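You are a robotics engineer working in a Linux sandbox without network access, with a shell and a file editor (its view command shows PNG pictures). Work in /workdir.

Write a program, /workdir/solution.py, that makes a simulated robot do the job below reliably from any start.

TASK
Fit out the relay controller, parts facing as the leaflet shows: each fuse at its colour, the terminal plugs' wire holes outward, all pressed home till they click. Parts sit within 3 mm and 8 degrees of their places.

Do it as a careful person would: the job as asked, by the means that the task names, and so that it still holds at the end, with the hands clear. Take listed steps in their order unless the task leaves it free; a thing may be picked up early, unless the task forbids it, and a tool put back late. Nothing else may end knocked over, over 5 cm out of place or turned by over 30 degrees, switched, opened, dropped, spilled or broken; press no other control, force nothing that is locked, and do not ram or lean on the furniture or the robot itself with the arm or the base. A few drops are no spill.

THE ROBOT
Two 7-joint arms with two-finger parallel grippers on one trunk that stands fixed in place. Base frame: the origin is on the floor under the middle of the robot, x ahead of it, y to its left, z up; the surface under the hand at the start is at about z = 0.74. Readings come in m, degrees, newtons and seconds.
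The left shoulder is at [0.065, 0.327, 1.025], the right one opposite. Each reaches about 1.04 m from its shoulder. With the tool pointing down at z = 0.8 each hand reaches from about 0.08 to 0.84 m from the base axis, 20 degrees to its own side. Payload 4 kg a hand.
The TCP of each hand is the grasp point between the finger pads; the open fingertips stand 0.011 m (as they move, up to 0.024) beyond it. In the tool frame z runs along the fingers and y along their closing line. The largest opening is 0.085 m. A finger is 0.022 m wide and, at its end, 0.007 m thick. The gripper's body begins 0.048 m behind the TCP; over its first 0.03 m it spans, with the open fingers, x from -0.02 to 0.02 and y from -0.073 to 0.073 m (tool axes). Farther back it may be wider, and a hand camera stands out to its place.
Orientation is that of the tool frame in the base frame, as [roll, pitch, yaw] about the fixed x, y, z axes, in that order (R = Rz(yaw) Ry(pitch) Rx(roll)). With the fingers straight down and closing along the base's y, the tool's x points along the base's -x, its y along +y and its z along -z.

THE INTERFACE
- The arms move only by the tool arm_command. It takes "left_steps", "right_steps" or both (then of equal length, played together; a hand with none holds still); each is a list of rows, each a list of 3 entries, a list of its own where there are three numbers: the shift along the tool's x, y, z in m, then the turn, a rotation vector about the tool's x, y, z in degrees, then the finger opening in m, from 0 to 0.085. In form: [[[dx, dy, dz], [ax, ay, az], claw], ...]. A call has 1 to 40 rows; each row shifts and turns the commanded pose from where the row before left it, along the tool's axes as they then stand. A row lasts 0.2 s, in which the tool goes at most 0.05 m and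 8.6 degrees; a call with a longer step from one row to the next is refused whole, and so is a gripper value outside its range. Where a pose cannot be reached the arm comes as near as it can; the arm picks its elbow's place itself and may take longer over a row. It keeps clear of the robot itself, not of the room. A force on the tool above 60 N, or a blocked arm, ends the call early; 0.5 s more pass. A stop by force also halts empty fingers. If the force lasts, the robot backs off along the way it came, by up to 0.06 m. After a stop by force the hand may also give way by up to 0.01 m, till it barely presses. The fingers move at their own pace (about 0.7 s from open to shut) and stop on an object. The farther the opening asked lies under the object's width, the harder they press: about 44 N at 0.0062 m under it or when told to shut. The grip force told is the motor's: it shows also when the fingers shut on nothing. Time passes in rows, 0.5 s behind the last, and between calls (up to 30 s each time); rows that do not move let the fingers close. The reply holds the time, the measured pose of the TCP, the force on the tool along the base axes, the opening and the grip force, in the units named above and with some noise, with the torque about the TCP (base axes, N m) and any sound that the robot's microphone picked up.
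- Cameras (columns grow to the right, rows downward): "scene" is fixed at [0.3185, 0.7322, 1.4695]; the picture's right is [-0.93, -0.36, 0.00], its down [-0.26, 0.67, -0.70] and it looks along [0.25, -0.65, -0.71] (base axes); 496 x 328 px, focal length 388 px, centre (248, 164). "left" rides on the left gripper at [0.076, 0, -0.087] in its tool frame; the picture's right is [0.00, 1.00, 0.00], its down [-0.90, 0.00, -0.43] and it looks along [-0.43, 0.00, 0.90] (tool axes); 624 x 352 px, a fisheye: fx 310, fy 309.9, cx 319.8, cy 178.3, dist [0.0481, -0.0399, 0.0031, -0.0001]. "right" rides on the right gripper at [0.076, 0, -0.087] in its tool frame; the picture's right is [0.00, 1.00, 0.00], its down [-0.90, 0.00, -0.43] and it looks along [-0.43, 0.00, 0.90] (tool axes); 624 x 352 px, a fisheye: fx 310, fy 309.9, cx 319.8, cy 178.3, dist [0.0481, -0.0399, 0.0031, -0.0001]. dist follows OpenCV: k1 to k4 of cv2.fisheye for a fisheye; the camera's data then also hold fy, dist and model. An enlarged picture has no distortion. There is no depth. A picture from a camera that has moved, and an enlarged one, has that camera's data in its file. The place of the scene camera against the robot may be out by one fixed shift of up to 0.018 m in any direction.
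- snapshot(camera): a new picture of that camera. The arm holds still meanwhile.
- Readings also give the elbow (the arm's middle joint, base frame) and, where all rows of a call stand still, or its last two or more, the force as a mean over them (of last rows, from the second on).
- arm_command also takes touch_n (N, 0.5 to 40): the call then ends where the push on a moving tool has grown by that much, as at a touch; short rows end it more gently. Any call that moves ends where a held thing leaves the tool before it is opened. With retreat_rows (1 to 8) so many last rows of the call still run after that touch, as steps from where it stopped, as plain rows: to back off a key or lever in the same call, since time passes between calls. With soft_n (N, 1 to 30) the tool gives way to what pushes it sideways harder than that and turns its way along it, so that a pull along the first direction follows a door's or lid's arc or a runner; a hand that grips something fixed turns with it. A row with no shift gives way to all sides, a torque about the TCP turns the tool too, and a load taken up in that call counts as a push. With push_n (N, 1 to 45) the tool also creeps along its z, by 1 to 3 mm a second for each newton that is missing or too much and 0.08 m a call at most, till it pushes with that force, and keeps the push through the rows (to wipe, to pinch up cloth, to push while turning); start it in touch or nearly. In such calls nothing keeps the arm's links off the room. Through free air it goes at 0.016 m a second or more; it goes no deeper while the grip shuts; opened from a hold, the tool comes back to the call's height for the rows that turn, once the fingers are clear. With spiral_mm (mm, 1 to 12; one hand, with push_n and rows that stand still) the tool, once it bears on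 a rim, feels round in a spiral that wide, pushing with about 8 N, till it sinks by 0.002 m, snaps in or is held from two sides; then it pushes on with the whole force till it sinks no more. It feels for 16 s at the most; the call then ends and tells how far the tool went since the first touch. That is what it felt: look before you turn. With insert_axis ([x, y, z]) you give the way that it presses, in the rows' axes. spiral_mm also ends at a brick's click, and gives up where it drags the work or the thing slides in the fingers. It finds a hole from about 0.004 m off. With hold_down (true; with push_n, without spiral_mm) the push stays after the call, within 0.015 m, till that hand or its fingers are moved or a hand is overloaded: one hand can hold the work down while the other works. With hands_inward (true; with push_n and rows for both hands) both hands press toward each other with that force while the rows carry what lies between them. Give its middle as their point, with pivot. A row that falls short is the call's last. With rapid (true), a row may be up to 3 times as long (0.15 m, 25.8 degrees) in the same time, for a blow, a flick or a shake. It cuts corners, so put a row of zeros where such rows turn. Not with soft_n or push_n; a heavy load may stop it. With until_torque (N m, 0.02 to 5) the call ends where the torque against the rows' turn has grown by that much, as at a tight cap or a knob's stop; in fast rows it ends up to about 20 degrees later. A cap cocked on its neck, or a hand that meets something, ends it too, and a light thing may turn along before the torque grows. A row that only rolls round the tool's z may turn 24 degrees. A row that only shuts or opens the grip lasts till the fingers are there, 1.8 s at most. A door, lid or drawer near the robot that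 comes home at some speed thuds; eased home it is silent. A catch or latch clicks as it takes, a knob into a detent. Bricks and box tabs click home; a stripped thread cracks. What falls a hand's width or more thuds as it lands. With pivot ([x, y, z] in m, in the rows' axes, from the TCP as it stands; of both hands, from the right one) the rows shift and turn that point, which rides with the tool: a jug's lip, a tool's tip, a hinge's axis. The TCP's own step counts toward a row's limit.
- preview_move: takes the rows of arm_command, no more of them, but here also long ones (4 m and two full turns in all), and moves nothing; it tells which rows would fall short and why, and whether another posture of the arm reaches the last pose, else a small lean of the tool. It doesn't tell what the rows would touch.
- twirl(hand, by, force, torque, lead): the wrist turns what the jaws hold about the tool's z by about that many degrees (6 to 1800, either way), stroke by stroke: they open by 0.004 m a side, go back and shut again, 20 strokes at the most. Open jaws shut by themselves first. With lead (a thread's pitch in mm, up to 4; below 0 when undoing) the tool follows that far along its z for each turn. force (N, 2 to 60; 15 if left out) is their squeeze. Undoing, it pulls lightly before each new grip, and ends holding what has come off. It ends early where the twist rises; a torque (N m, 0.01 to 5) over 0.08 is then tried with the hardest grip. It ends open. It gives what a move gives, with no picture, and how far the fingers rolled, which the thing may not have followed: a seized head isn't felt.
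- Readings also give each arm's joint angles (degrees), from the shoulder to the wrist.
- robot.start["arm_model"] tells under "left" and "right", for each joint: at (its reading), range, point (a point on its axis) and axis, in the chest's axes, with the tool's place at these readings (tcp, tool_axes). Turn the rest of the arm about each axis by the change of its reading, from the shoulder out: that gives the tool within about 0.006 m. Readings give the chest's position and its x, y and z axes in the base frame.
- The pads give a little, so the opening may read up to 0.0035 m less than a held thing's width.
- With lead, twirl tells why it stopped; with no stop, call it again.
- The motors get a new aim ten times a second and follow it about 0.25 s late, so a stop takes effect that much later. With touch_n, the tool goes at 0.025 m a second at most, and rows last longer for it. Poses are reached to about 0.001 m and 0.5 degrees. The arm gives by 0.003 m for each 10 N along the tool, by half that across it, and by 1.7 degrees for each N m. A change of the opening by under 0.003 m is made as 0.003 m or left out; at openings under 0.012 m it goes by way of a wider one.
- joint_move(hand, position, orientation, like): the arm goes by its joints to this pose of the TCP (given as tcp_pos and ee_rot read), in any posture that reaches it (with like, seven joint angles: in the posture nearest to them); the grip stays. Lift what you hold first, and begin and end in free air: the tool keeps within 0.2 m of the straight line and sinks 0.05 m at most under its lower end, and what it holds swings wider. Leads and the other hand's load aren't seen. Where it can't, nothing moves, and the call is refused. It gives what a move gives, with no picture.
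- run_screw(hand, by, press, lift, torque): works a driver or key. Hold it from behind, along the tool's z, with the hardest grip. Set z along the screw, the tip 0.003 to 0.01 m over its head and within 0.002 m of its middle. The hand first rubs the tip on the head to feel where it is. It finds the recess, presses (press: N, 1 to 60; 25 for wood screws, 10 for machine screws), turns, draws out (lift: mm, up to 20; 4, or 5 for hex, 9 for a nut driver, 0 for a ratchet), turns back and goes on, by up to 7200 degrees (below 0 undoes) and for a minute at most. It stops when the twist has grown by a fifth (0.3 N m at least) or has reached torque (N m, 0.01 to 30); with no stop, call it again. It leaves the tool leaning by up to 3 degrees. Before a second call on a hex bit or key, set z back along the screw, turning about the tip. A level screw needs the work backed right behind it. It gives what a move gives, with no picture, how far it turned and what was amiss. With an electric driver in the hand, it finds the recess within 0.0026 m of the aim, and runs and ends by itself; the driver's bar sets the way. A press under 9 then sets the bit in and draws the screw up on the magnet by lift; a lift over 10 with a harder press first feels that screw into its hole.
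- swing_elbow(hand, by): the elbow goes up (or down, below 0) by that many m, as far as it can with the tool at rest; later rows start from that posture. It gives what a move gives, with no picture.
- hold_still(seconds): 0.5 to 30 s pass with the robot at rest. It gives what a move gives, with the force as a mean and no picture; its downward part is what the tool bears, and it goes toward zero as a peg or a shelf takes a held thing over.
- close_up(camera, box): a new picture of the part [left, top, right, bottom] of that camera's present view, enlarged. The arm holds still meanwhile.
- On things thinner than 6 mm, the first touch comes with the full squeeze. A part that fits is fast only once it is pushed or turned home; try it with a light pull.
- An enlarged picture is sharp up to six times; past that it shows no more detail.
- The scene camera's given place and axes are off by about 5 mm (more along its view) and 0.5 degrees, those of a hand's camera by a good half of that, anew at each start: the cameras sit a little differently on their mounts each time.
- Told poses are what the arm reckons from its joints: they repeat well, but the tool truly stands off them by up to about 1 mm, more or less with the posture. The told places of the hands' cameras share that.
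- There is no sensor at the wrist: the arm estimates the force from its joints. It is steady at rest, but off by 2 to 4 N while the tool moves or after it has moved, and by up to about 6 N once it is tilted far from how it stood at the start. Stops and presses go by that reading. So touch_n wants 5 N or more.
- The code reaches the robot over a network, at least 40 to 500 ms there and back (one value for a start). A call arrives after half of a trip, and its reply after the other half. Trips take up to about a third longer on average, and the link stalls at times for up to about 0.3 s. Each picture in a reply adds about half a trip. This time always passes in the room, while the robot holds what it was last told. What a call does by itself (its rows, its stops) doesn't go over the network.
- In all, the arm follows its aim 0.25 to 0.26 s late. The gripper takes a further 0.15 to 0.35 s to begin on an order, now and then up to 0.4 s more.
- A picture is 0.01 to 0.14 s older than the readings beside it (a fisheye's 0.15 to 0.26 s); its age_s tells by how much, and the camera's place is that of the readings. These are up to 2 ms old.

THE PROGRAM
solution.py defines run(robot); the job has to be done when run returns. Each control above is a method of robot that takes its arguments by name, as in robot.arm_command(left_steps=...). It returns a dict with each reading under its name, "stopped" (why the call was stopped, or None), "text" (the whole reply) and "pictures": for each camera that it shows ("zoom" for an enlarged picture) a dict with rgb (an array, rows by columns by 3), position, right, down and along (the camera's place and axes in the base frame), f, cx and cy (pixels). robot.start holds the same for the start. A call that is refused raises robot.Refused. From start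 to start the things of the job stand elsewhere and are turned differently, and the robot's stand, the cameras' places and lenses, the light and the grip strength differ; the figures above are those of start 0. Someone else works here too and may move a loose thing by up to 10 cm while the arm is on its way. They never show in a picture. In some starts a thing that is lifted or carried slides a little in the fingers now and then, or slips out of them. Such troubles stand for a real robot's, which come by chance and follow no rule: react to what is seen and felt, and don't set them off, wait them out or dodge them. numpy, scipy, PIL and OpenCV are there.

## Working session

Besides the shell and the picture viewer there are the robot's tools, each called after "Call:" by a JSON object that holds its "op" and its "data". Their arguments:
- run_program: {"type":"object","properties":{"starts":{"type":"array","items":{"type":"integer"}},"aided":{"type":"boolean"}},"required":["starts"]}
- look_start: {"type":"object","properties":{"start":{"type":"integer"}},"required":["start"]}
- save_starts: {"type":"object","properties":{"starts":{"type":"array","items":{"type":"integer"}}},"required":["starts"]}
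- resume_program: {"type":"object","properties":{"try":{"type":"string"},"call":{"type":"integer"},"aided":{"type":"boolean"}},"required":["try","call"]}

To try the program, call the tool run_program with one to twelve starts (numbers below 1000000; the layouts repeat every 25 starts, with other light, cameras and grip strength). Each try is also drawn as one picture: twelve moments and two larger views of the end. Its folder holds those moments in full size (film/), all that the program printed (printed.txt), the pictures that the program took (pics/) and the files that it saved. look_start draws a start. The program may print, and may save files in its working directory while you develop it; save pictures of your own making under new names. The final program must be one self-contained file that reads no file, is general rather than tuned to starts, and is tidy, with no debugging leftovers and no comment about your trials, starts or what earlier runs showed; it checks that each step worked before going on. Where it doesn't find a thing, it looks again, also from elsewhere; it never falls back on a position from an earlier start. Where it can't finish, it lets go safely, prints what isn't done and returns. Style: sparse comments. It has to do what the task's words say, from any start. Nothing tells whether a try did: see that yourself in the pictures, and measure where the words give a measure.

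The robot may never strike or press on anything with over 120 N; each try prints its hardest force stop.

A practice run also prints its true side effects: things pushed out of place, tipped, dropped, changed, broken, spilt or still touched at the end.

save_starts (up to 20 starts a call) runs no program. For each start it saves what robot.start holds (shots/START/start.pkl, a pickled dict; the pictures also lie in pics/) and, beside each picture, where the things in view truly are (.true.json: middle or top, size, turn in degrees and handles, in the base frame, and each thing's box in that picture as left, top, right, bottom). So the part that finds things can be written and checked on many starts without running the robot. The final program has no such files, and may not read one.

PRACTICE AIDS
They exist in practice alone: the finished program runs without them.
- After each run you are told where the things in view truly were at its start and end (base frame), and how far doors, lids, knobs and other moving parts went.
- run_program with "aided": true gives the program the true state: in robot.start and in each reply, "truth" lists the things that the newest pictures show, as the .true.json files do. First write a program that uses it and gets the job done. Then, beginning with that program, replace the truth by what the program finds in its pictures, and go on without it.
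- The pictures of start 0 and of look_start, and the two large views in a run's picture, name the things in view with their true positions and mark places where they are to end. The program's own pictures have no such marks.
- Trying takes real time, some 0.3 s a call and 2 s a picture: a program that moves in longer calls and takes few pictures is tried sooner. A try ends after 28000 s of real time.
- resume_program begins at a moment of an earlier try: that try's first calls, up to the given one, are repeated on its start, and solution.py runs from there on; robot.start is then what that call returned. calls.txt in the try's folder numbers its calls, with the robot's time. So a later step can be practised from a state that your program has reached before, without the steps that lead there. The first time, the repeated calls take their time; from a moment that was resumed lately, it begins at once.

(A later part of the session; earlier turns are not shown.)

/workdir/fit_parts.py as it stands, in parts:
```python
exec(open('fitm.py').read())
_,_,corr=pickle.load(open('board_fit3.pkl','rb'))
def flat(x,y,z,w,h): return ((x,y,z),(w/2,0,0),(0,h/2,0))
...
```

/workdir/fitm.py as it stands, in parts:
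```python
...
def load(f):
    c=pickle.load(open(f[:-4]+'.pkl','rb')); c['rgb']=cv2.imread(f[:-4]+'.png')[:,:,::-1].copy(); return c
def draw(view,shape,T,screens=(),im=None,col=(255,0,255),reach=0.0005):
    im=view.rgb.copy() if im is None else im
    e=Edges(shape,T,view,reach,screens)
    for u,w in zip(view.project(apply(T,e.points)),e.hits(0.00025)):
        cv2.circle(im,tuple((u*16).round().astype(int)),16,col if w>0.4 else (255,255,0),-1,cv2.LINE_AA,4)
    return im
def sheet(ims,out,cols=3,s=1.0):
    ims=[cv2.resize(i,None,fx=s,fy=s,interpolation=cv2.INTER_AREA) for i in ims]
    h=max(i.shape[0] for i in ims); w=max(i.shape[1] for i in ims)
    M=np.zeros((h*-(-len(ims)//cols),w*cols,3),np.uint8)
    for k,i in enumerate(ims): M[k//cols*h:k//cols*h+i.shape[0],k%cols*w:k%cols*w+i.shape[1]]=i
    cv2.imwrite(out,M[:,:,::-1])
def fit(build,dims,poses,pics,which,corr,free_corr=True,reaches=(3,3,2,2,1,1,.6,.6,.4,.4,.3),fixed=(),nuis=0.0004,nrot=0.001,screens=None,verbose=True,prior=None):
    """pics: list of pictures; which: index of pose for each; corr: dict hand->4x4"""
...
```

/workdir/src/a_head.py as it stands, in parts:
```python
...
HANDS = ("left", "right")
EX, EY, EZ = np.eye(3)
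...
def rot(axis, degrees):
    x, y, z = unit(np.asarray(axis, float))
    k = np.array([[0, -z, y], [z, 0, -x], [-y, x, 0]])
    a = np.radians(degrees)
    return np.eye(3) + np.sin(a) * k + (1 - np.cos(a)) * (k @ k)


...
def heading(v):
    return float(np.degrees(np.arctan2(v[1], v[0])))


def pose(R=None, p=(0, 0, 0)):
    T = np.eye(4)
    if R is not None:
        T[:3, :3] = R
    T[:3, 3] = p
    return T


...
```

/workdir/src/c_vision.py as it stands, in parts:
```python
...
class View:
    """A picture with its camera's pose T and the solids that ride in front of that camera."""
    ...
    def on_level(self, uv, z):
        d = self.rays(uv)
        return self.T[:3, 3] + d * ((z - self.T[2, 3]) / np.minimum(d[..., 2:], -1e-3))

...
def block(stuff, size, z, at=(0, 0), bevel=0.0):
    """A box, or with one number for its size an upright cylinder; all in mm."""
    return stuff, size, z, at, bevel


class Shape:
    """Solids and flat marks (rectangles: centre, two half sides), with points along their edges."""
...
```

View /workdir/v/a.png

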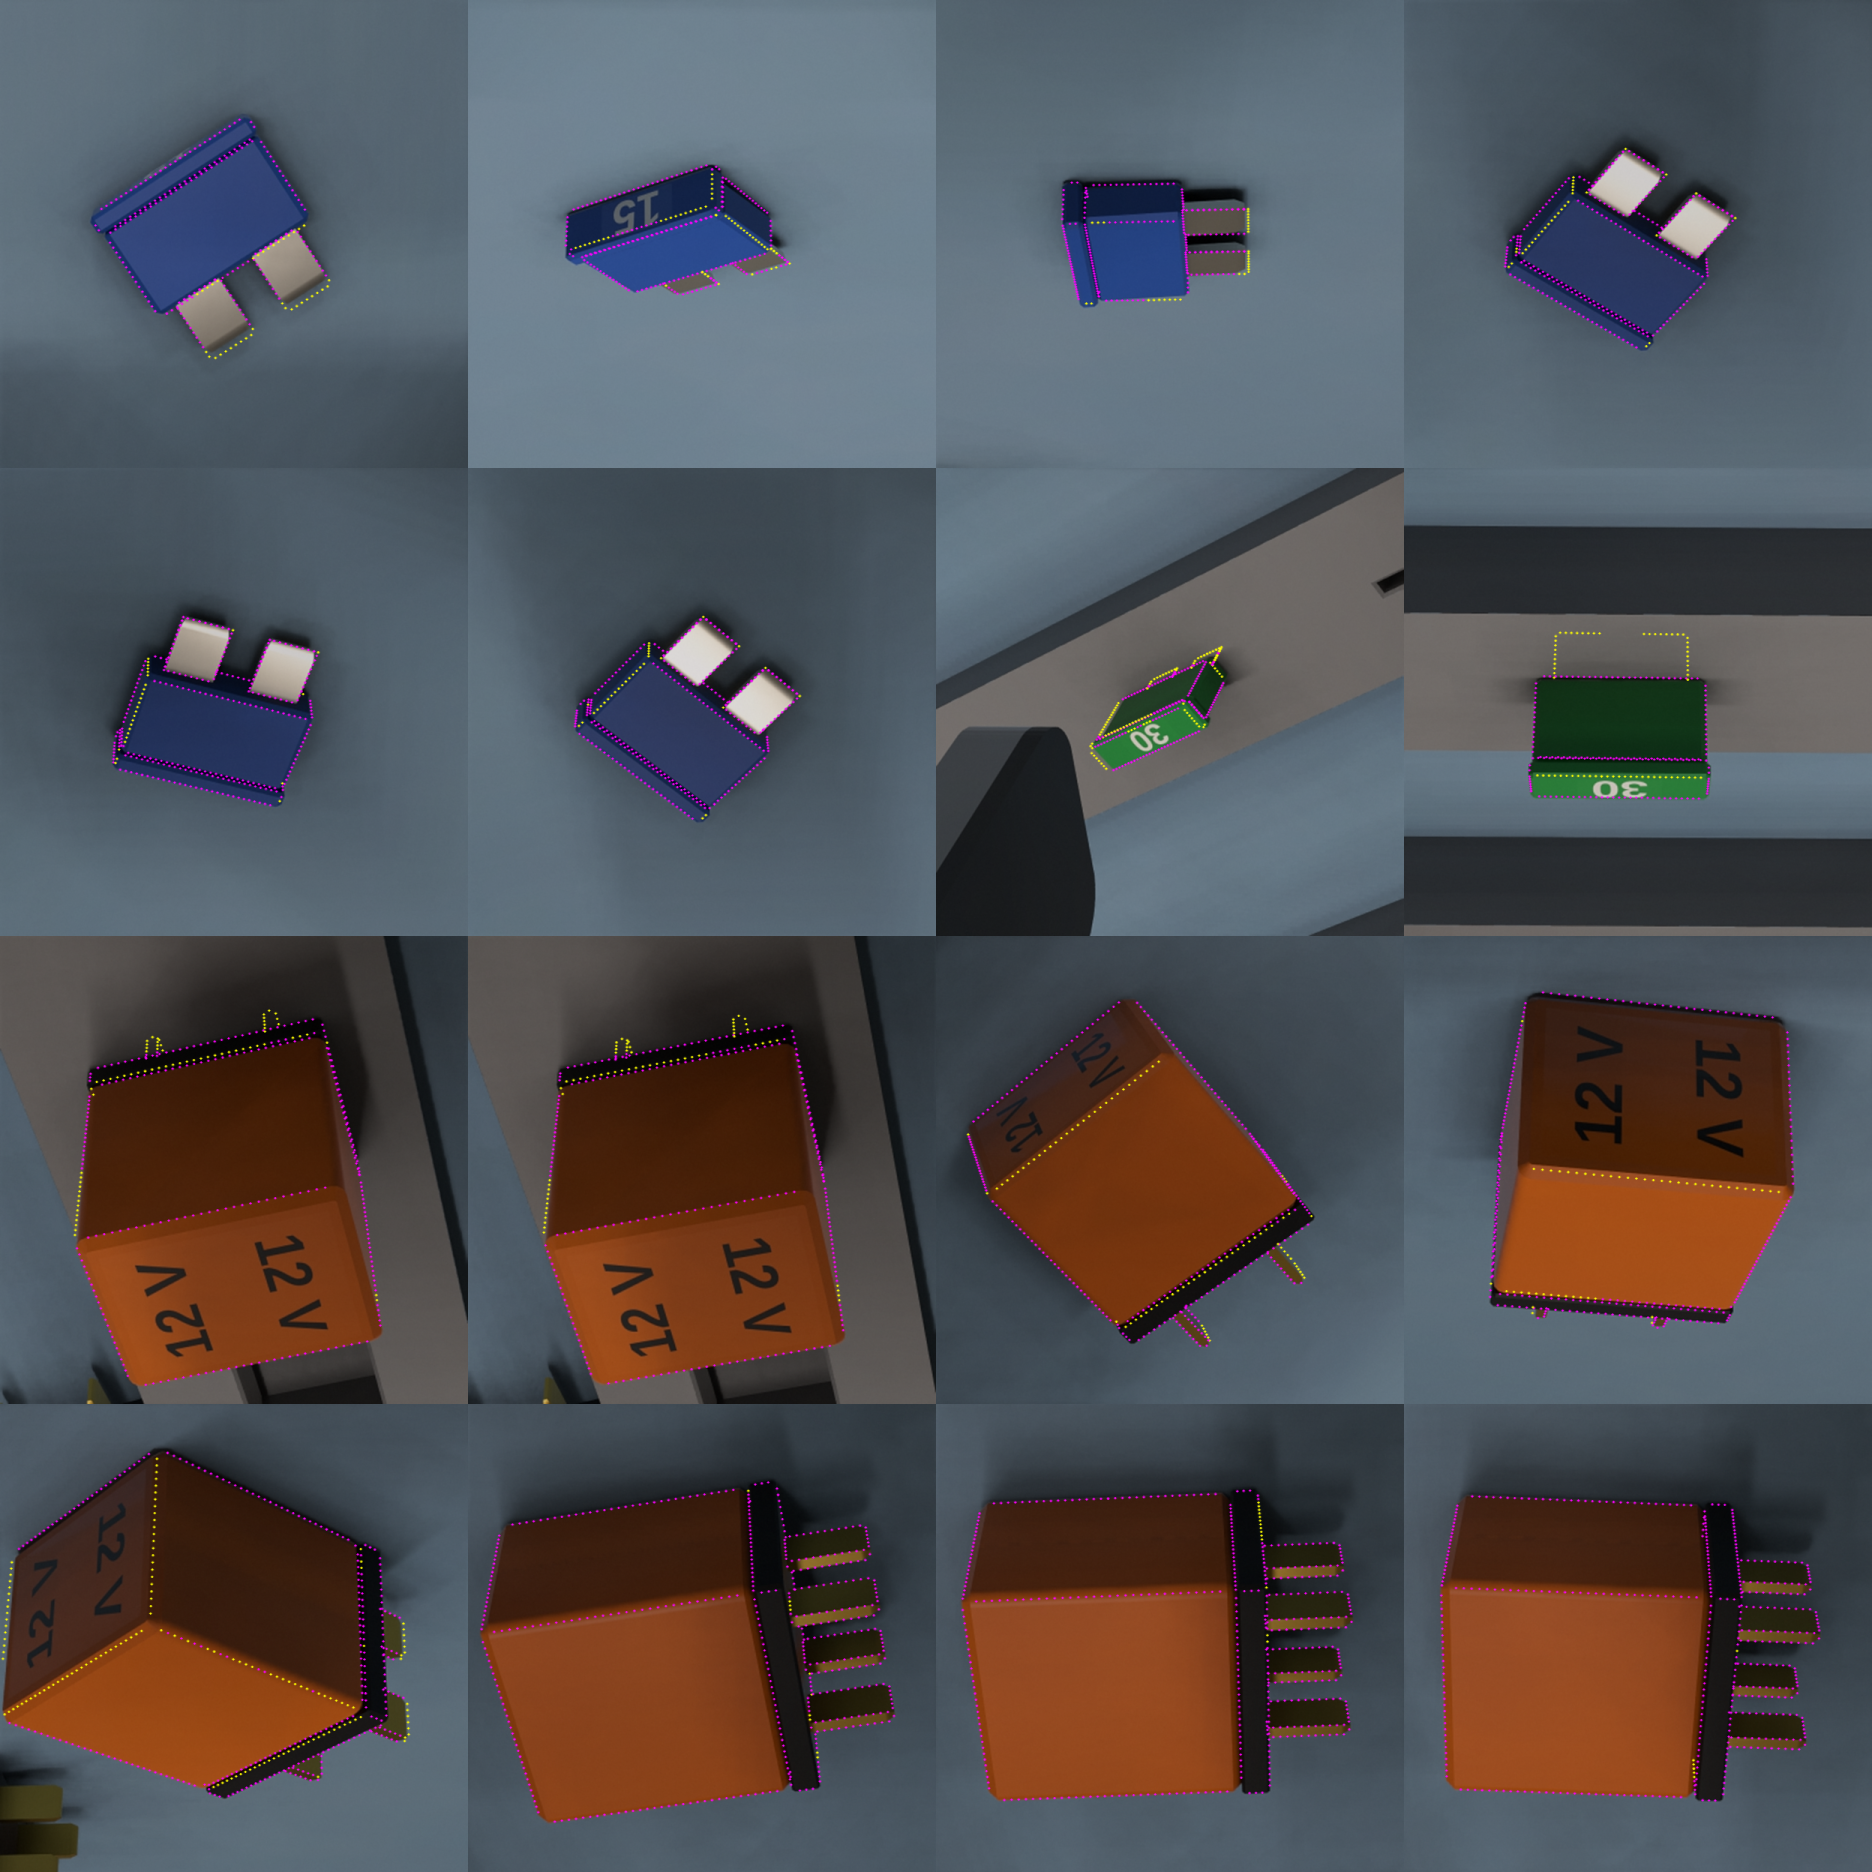

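View /workdir/v/b.png

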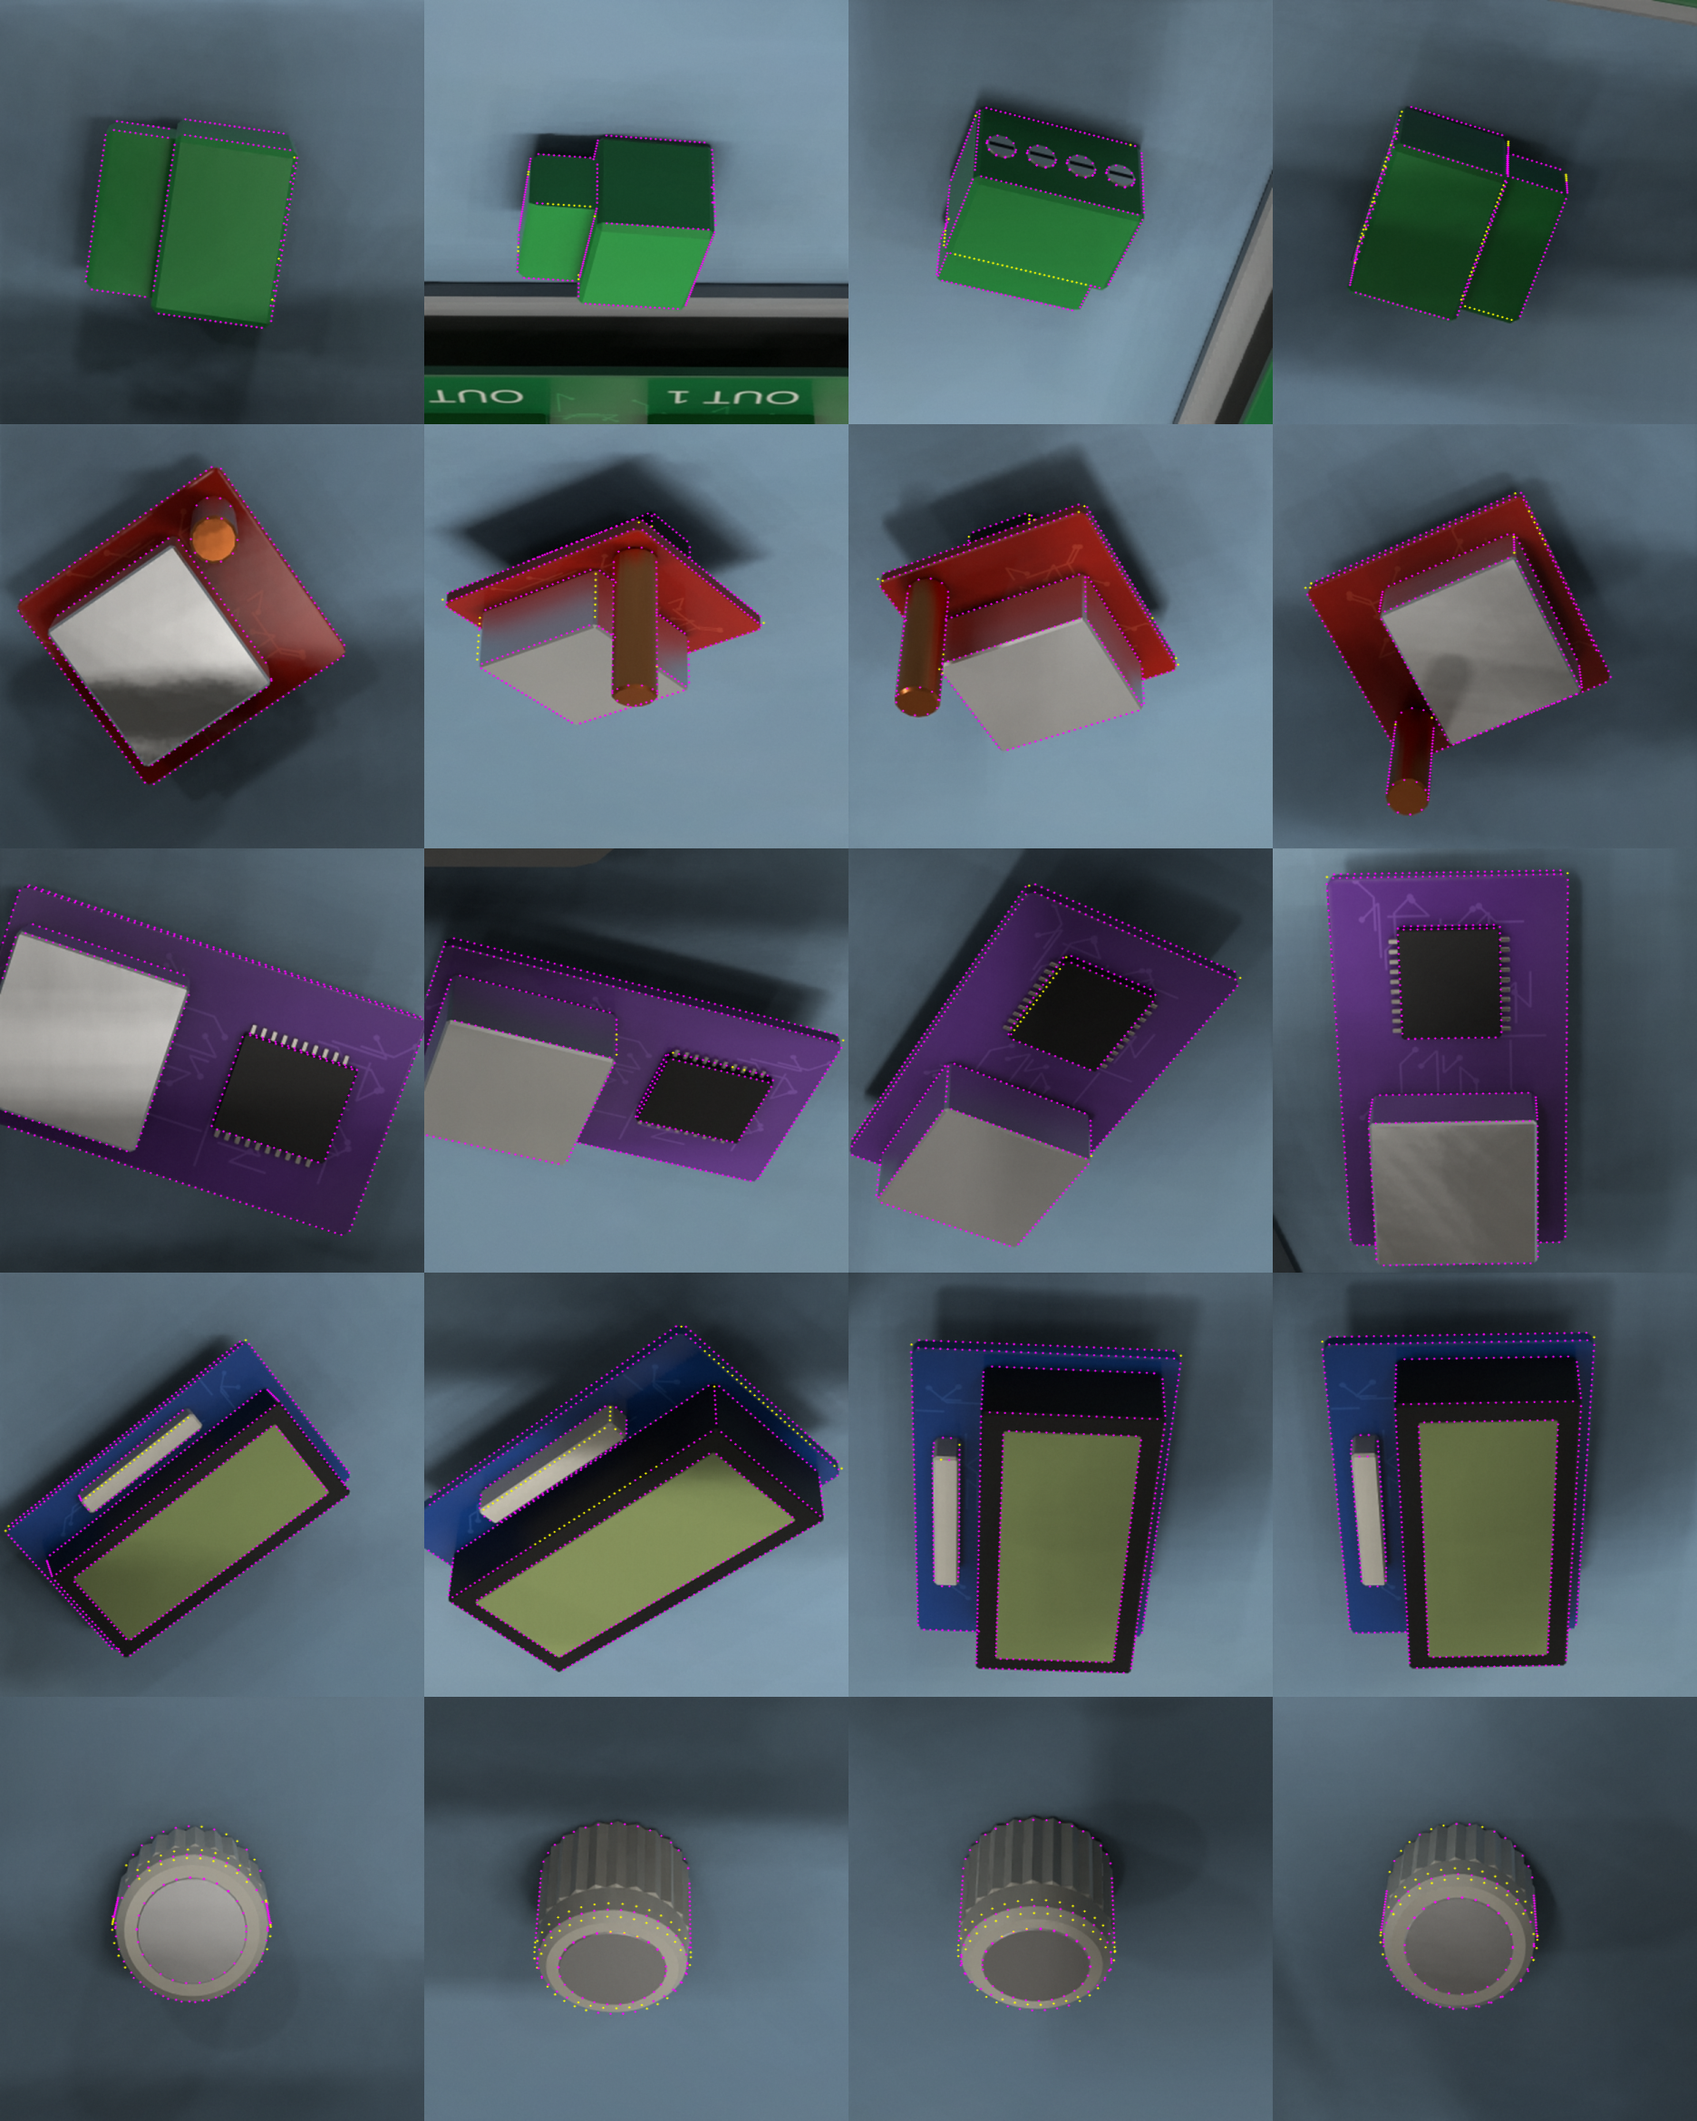

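```bash
cd /workdir && cat > fit_board4.py <<'E'
exec(open('fit_board.py').read().split("if __name__")[0])
d0,poses0,corr0=pickle.load(open('board_fit3.pkl','rb'))
pics=[load(f) for f in sorted(glob.glob('runs/006_start0/z_*board?.pkl'))]
for k in (1.015,):
    d={a:b*k for a,b in d0.items()}; d.update(dx=41,x0=-98,sz=20,ez=6)
    corr={h:corr0[h]@pose(None,(0,0,-0.0035)) for h in HANDS}
    d,poses,corr,views,sh=fit(build,d,poses0,pics,[0]*len(pics),corr,reaches=(2,2,1.5,1.5,1,1,.7,.7,.5,.5,.4),fixed=list(d),verbose=False,prior=lambda P,d:P[0][:2,2]/1e-4)
    d,poses,corr,views,sh=fit(build,d,poses,pics,[0]*len(pics),corr,reaches=(2,2,1.5,1,1,.7,.7,.5,.5,.4,.4,.4),fixed=['dx'],prior=lambda P,d:P[0][:2,2]/1e-4)
pickle.dump((d,poses,corr),open('board_fit4.pkl','wb'))
E
python3 fit_board4.py; sed -i 's/board_fit3/board_fit4/' fit_parts.py; python3 fit_parts.py fuse plug relay radio control display knob | grep -v '  view'
```

```text
{'plw': 283.21, 'plh': 159.57, 'plz': -9.67, 'plx': -0.04, 'ply': 0.01, 'w': 249.31, 'h': 149.4, 'x0': -97.99, 'dx': 41.0, 'rw': 25.06, 'rh': 30.98, 'rz': 10.87, 'ry': 38.06, 'fw': 23.98, 'fh': 9.95, 'fz': 8.47, 'fy': -9.99, 'pw': 25.56, 'ph': 13.45, 'pz': 10.33, 'py': -54.03, 'ly': -22.99, 'lw': 22.36, 'lh': 7.27, 'piw': 20.74, 'pih': 8.82, 'fsx': 4.7, 'fsw': 7.02, 'fsh': 2.72, 'rsx': 5.2, 'rsy': 7.01, 'rsw': 6.77, 'rsh': 2.8, 'dmw': 26.33, 'dmh': 14.49, 'dmz': 8.88, 'dmx': 86.0, 'dmy': 46.04, 'dmiw': 21.59, 'dmih': 9.92, 'cmw': 26.47, 'cmh': 14.65, 'cmz': 8.81, 'cmx': 85.98, 'cmy': -1.93, 'cmiw': 21.78, 'cmih': 9.84, 'rmw': 26.31, 'rmh': 14.36, 'rmz': 9.02, 'rmx': 68.0, 'rmy': -49.98, 'rmiw': 21.73, 'rmih': 9.93, 'ew': 13.15, 'eh': 12.86, 'ez': 5.81, 'ex': 107.97, 'ey': -50.1, 'sd': 6.03, 'sz': 18.89}
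pose [560.08 -20.15 752.68] [  0.    -0.   -89.97]
left [ 0.65 -0.12  0.15] [ 0.1   0.24 -0.34]
right [ 2.94 -0.54 -4.77] [ 0.16  0.24 -0.23]
  view [ 0.29  0.18 -0.04] [0.01 0.06 0.04] 1569 0.7 0.07
  view [0.04 0.59 0.54] [-0.08  0.02  0.03] 1444 0.7 0.064
  view [ 0.   -0.3  -0.34] [ 0.05  0.03 -0.  ] 2017 0.63 0.104
  view [-0.62 -0.09  0.08] [-0.04 -0.08 -0.07] 1673 0.65 0.098
  view [ 0.56 -0.07  0.07] [-0.02  0.03  0.05] 1745 0.61 0.105
  view [-0.28 -0.31 -0.31] [ 0.07 -0.06 -0.05] 1837 0.65 0.087
  view [-0.45  0.1   0.09] [-0.   -0.01 -0.02] 1619 0.69 0.069
  view [-0.13 -0.15 -0.51] [ 0.04 -0.02  0.01] 1861 0.6 0.121
  view [-0.35  0.47  0.49] [0.   0.01 0.01] 1403 0.73 0.071
  view [ 0.81 -0.05  0.13] [-0.1   0.02 -0.03] 1591 0.64 0.092
  view [-0.25 -0.19 -0.07] [ 0.06 -0.04 -0.01] 1725 0.59 0.115
  view [ 0.37 -0.18 -0.13] [-0.    0.04  0.04] 1781 0.6 0.088
fuse 3.4161305655990084 305
fuse 2.623789325714348 90
{'w': 18.35, 't': 4.9, 'h': 10.33, 'cw': 18.95, 'ct': 5.18, 'H': 12.41, 'bw': 5.35, 'bt': 0.08, 'bl': 6.86, 'bx': 4.7}
pose [563.03 438.04 742.95] [ 89.51  -0.07 -56.62]
pose [580.39 278.09 751.57] [ 0.07 -0.   90.  ]
[array([560.71, 436.51, 742.98]), array([580.39, 278.09, 754.35])] [18.95  5.18 19.27] [np.float64(740.4420080057401), np.float64(744.7121348731886)]
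plug 3.2074241656838662 175
{'w': 21.18, 't': 12.44, 'H': 13.91, 'bw': 19.12, 'bt': 7.01, 'bl': 7.97, 'by': -0.01, 'sd': 3.61, 'sp': 5.01, 'sy': 0.38}
pose [450.19  57.38 746.24] [ 90.72   0.92 171.99]
[array([450.61,  60.37, 746.2 ])] [21.18 12.44 21.97] [np.float64(739.6776915202846)]
relay 2.594148540581579 90
relay 2.5692641106765977 350
{'w': 21.03, 't': 26.67, 'h': 3.11, 'cw': 20.87, 'ct': 26.87, 'H': 31.17, 'bw': 4.88, 'bt': 1.31, 'bl': 8.94, 'bx': 5.14, 'by': 7.08}
pose [665.94 229.71 754.57] [-0.35  1.87 90.19]
pose [749.66 314.45 751.04] [ 105.88  -89.38 -115.16]
[array([665.87, 230.07, 765.68]), array([738.69, 316.24, 751.01])] [21.03 26.87 40.11] [np.float64(745.3392693776501), np.float64(740.3705903117864)]
radio 2.7365519584267197 125
{'w': 29.86, 't': 27.93, 'h': 1.89, 'cw': 18.27, 'ct': 20.25, 'H': 9.57, 'cx': -3.05, 'cy': 0.03, 'ad': 5.09, 'aH': 19.95, 'ax': 11.03, 'ay': 9.09}
pose [355.71 -22.19 748.42] [  0.04   0.14 125.24]
[array([355.71, -22.18, 754.39])] [29.86 27.93 27.95] [np.float64(740.3908045108271)]
control 3.126066834814697 70
{'w': 49.97, 't': 27.97, 'h': 1.51, 'cw': 20.18, 'ct': 20.18, 'H': 9.23, 'cx': -13.12, 'cy': -0.08, 'kw': 14.0, 'kt': 11.94, 'kH': 2.73, 'kx': 11.94, 'ky': -0.07}
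pose [ 653.56 -197.23  749.06] [-0.42  0.25 71.16]
[array([ 653.55, -197.23,  749.67])] [49.97 27.97 17.23] [np.float64(740.9816167749321)]
display 3.02638259234051 130
{'w': 47.81, 't': 29.84, 'h': 1.48, 'cw': 43.77, 'ct': 19.9, 'H': 9.35, 'cx': -0.04, 'cy': -3.07, 'kw': 21.76, 'kt': 2.94, 'kH': 5.38, 'kx': 0.01, 'ky': 11.0, 'lx': -0.24, 'ly': -3.09, 'lw': 38.91, 'lt': 15.03}
pose [690.9   74.42 749.72] [ -0.2    0.27 132.16]
[array([690.89,  74.43, 750.39])] [47.81 29.84 17.35] [np.float64(741.6540514346409)]
knob 3.194085880927311 150
{'d': 19.04, 'h': 13.83, 'cd': 18.05, 'H': 15.61, 'md': 12.96}
pose [ 705.06 -341.21  740.62] [ -0.02   0.01 154.71]
[array([ 705.05, -341.22,  748.47])] [19.04 19.04 15.71] [np.float64(740.6130902768601)]
```

```bash
cd /workdir && python3 - <<'E'
import cv2,numpy as np,pickle
out=[]
for f,b in(('025_own',(0,270,200,560)),('026_own',(110,240,310,530)),('028_own',(205,240,405,530)),('029_fing',(200,150,400,440)),('032_fing',(200,220,400,510)),('034_fing',(50,260,250,550))):
    i=cv2.imread(f'runs/006_start0/z_{f}.png')[b[1]:b[3],b[0]:b[2]]
    out.append(cv2.resize((255*(i/255.)**0.55).astype(np.uint8),None,fx=3,fy=3,interpolation=cv2.INTER_CUBIC))
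    c=pickle.load(open(f'runs/006_start0/z_{f}.pkl','rb')); print(c['o']['left_gripper_width'],c['f'])
cv2.imwrite('v/a.png',np.vstack([np.hstack(out[:3]),np.hstack(out[3:])]))
E
```

```text
0.0851 534.5
0.0401 534.5
0.0 534.5
0.0 1230.6
0.0199 761.1
0.0851 761.1
```

View /workdir/v/a.png

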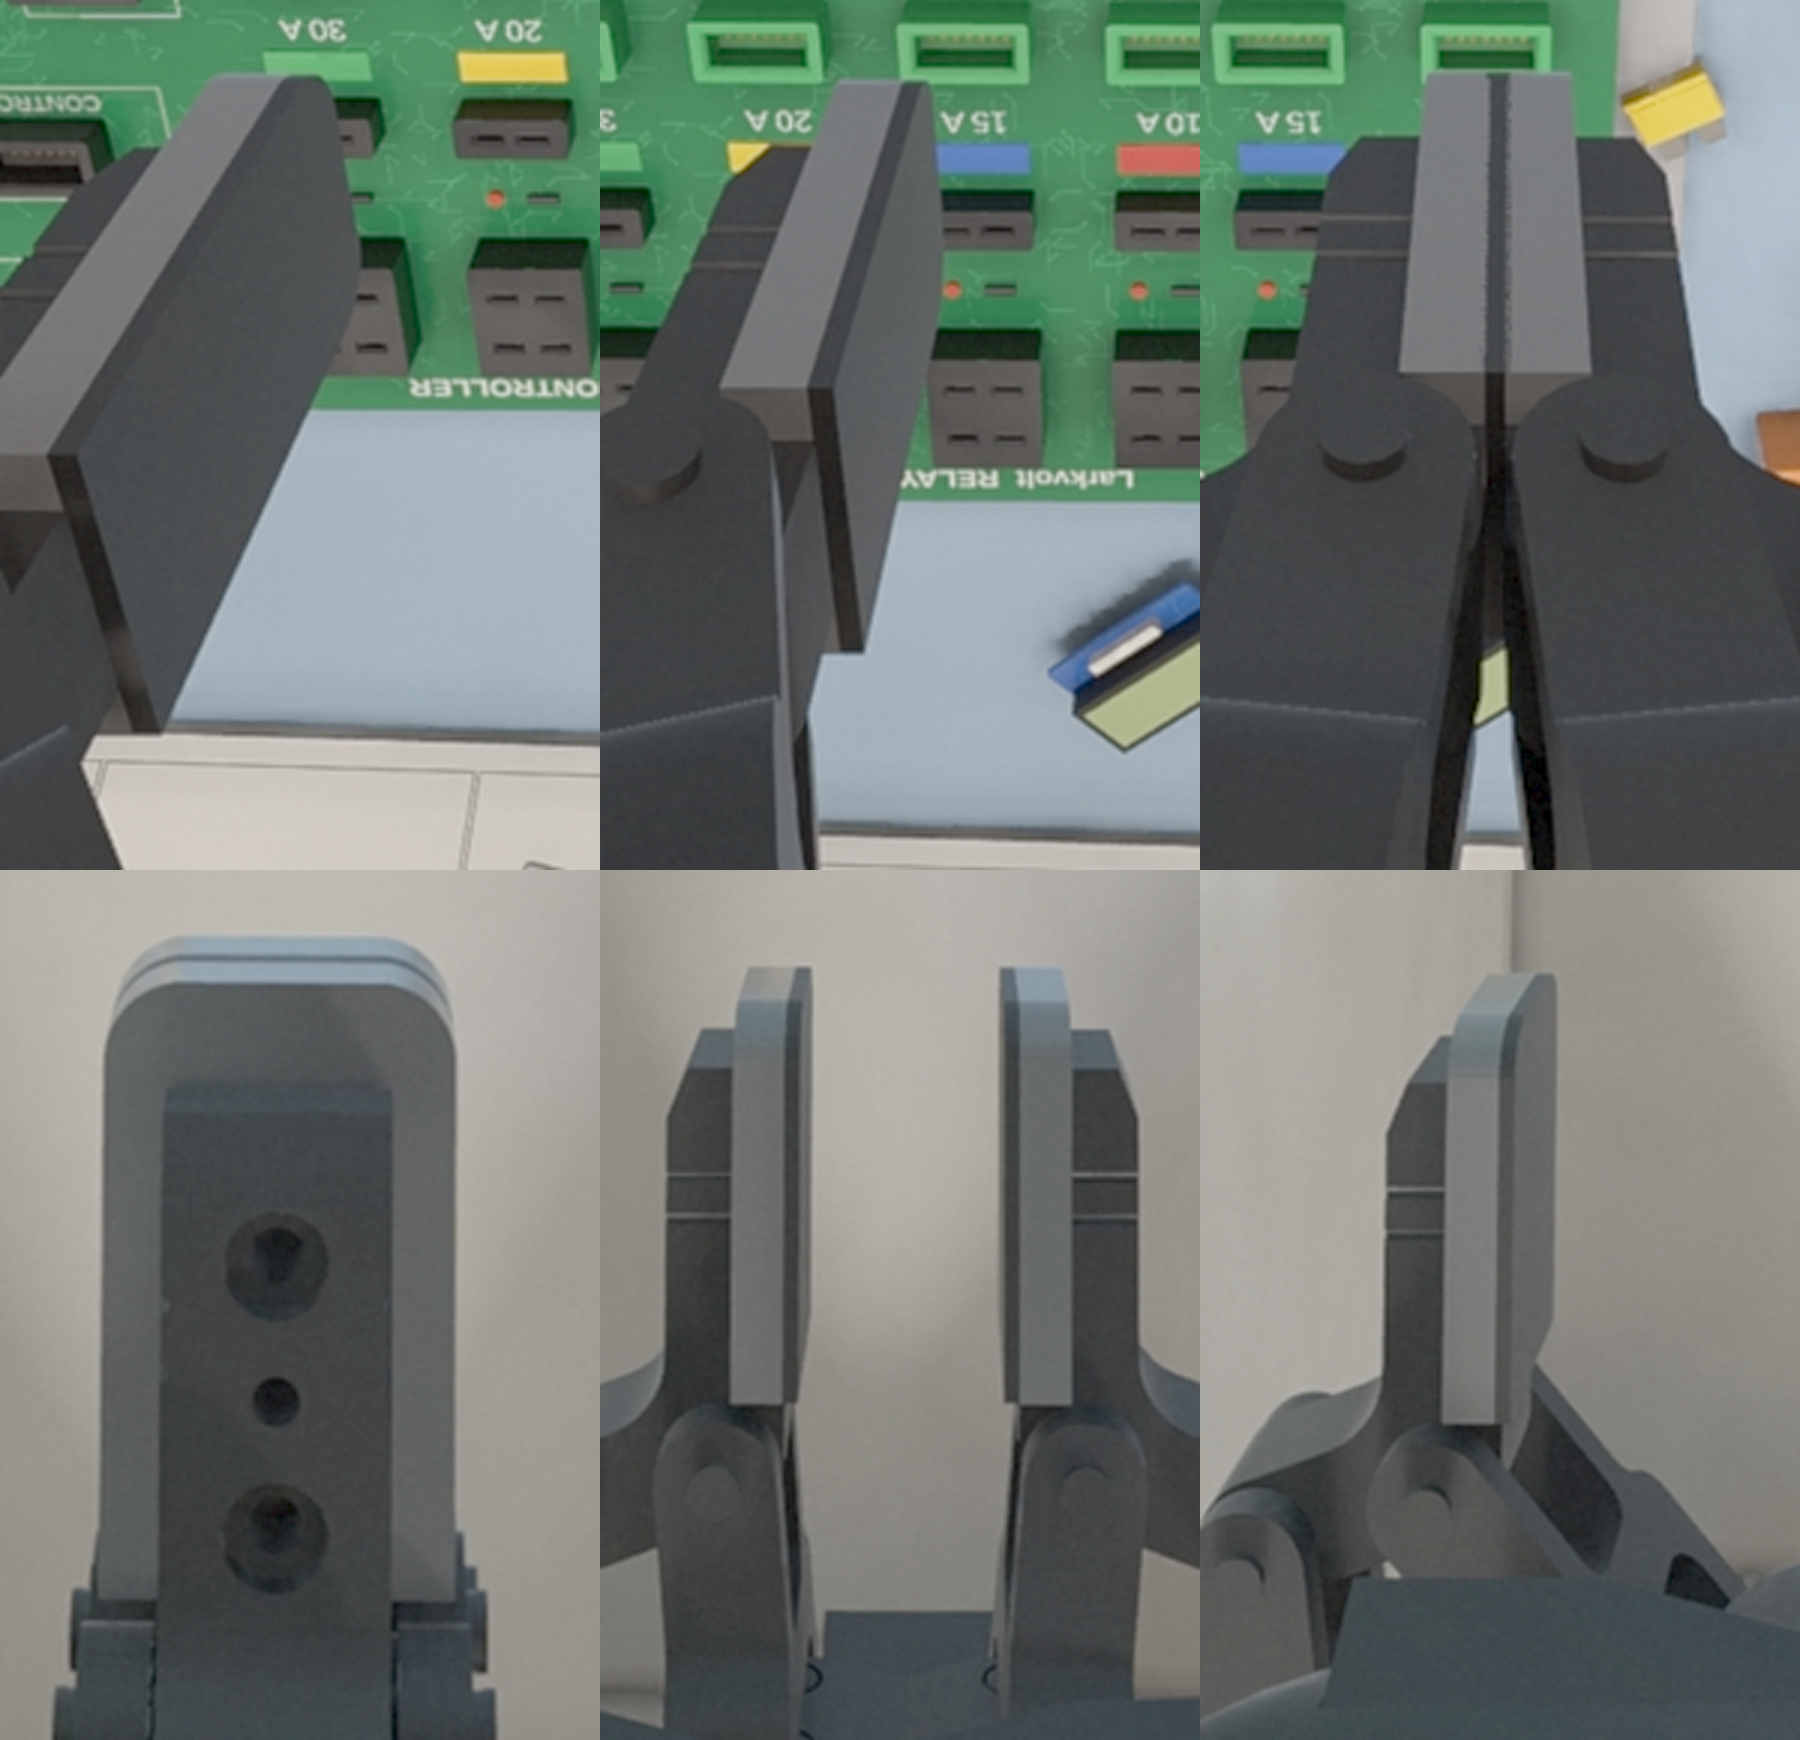

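```bash
cd /workdir && cat > fit_racks.py <<'E'
exec(open('fit_parts.py').read().split("if __name__")[0])
def rack(d):
    n=4 if 'p3' in d else 3
    return Shape([block('r',(d['w'],d['t']),(0,d['H']),bevel=0.3)],[flat(d[f'p{i}'],0,d['H'],d['pw'],d['pt']) for i in range(n)],spacing=2)
P4=dict(p0=-74,p1=-26,p2=26,p3=74)
for name,d,c,ids in(('plug',dict(w=200,t=36,H=13,pw=22,pt=10,**P4),(.505,.205),range(6,11)),('fuse',dict(w=200,t=30,H=11.5,pw=17,pt=3,**P4),(.58,.205),range(6,13)),('relay',dict(w=200,t=44,H=14,pw=18,pt=18,**P4),(.665,.205),range(8,14)),('mod',dict(w=200,t=52,H=14,pw=23,pt=11,p0=-70,p1=0,p2=70),(.56,-.30),range(20,23))):
    pics=[load(glob.glob(f'runs/006_start0/z_{i:03d}_*.pkl')[0]) for i in ids]
    T=pose(rot(EZ,-90),(*c,.74))
    if name=='mod':
        v=View(pics[0],corr['right']); print(v.on_level(np.array([[1353-1311,1098-874],[1471-1311,1099-874],[1602-1311,1100-874],[1655-1311,1100-874],[1500-1311,1054-874],[1500-1311,1142-874]])/0.7,0.754)*1000)
        a=v.on_level(np.array([[1353-1311,1098-874],[1471-1311,1099-874],[1602-1311,1100-874],[1655-1311,1100-874]])/0.7,0.754)
        m=(a[0]+a[2])/2; T=pose(rot(EZ,-90),(*m[:2],.74)); d.update(p0=(m[1]-a[2,1])*1000,p1=(m[1]-a[1,1])*1000,p2=(m[1]-a[0,1])*1000,w=2000*(a[3,1]-m[1]))
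    d,poses,_,views,sh=fit(rack,d,[T],pics,[0]*len(pics),corr,free_corr=False,reaches=(6,6,5,4,3,2,2,1.5,1,1,.7,.7,.5),nuis=0.0005,fixed=['H'],verbose=False)
    print(name,{k:round(float(v),1) for k,v in d.items()},poses[0][:3,3]*1000,heading(poses[0][:3,0]))
    sheet([draw(v,sh,poses[0]) for v in views[:3]],f'v/rack_{name}.png',3,0.7)
cv2.imwrite('v/a.png',np.vstack([cv2.imread(f'v/rack_{n}.png') for n in('plug','fuse','relay','mod')]))
E
python3 fit_racks.py
```

```text
plug {'w': 197.7, 't': 32.9, 'H': 13.0, 'pw': 20.8, 'pt': 7.7, 'p0': -73.0, 'p1': -25.2, 'p2': 22.9, 'p3': 78.1} [506.06 205.36 740.43] -89.95449209815266
fuse {'w': 201.4, 't': 29.1, 'H': 11.5, 'pw': 15.9, 'pt': 1.3, 'p0': -73.6, 'p1': -24.8, 'p2': 23.4, 'p3': 74.0} [581.   205.54 739.73] -89.97414520051446
relay {'w': 199.5, 't': 42.6, 'H': 14.0, 'pw': 17.2, 'pt': 16.0, 'p0': -70.8, 'p1': -24.1, 'p2': 24.5, 'p3': 74.0} [664.74 207.75 741.15] -89.98015879169901
[[ 594.3  -365.68  754.  ]
 [ 594.3  -300.09  754.  ]
 [ 594.23 -227.1   754.  ]
 [ 593.98 -197.55  754.  ]
 [ 570.11 -283.33  754.  ]
 [ 619.39 -284.58  754.  ]]
mod {'w': 196.4, 't': 48.8, 'H': 14.0, 'pw': 21.9, 'pt': 8.5, 'p0': -68.0, 'p1': 6.0, 'p2': 72.0} [ 596.52 -294.47  737.45] -89.93274516989302
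```

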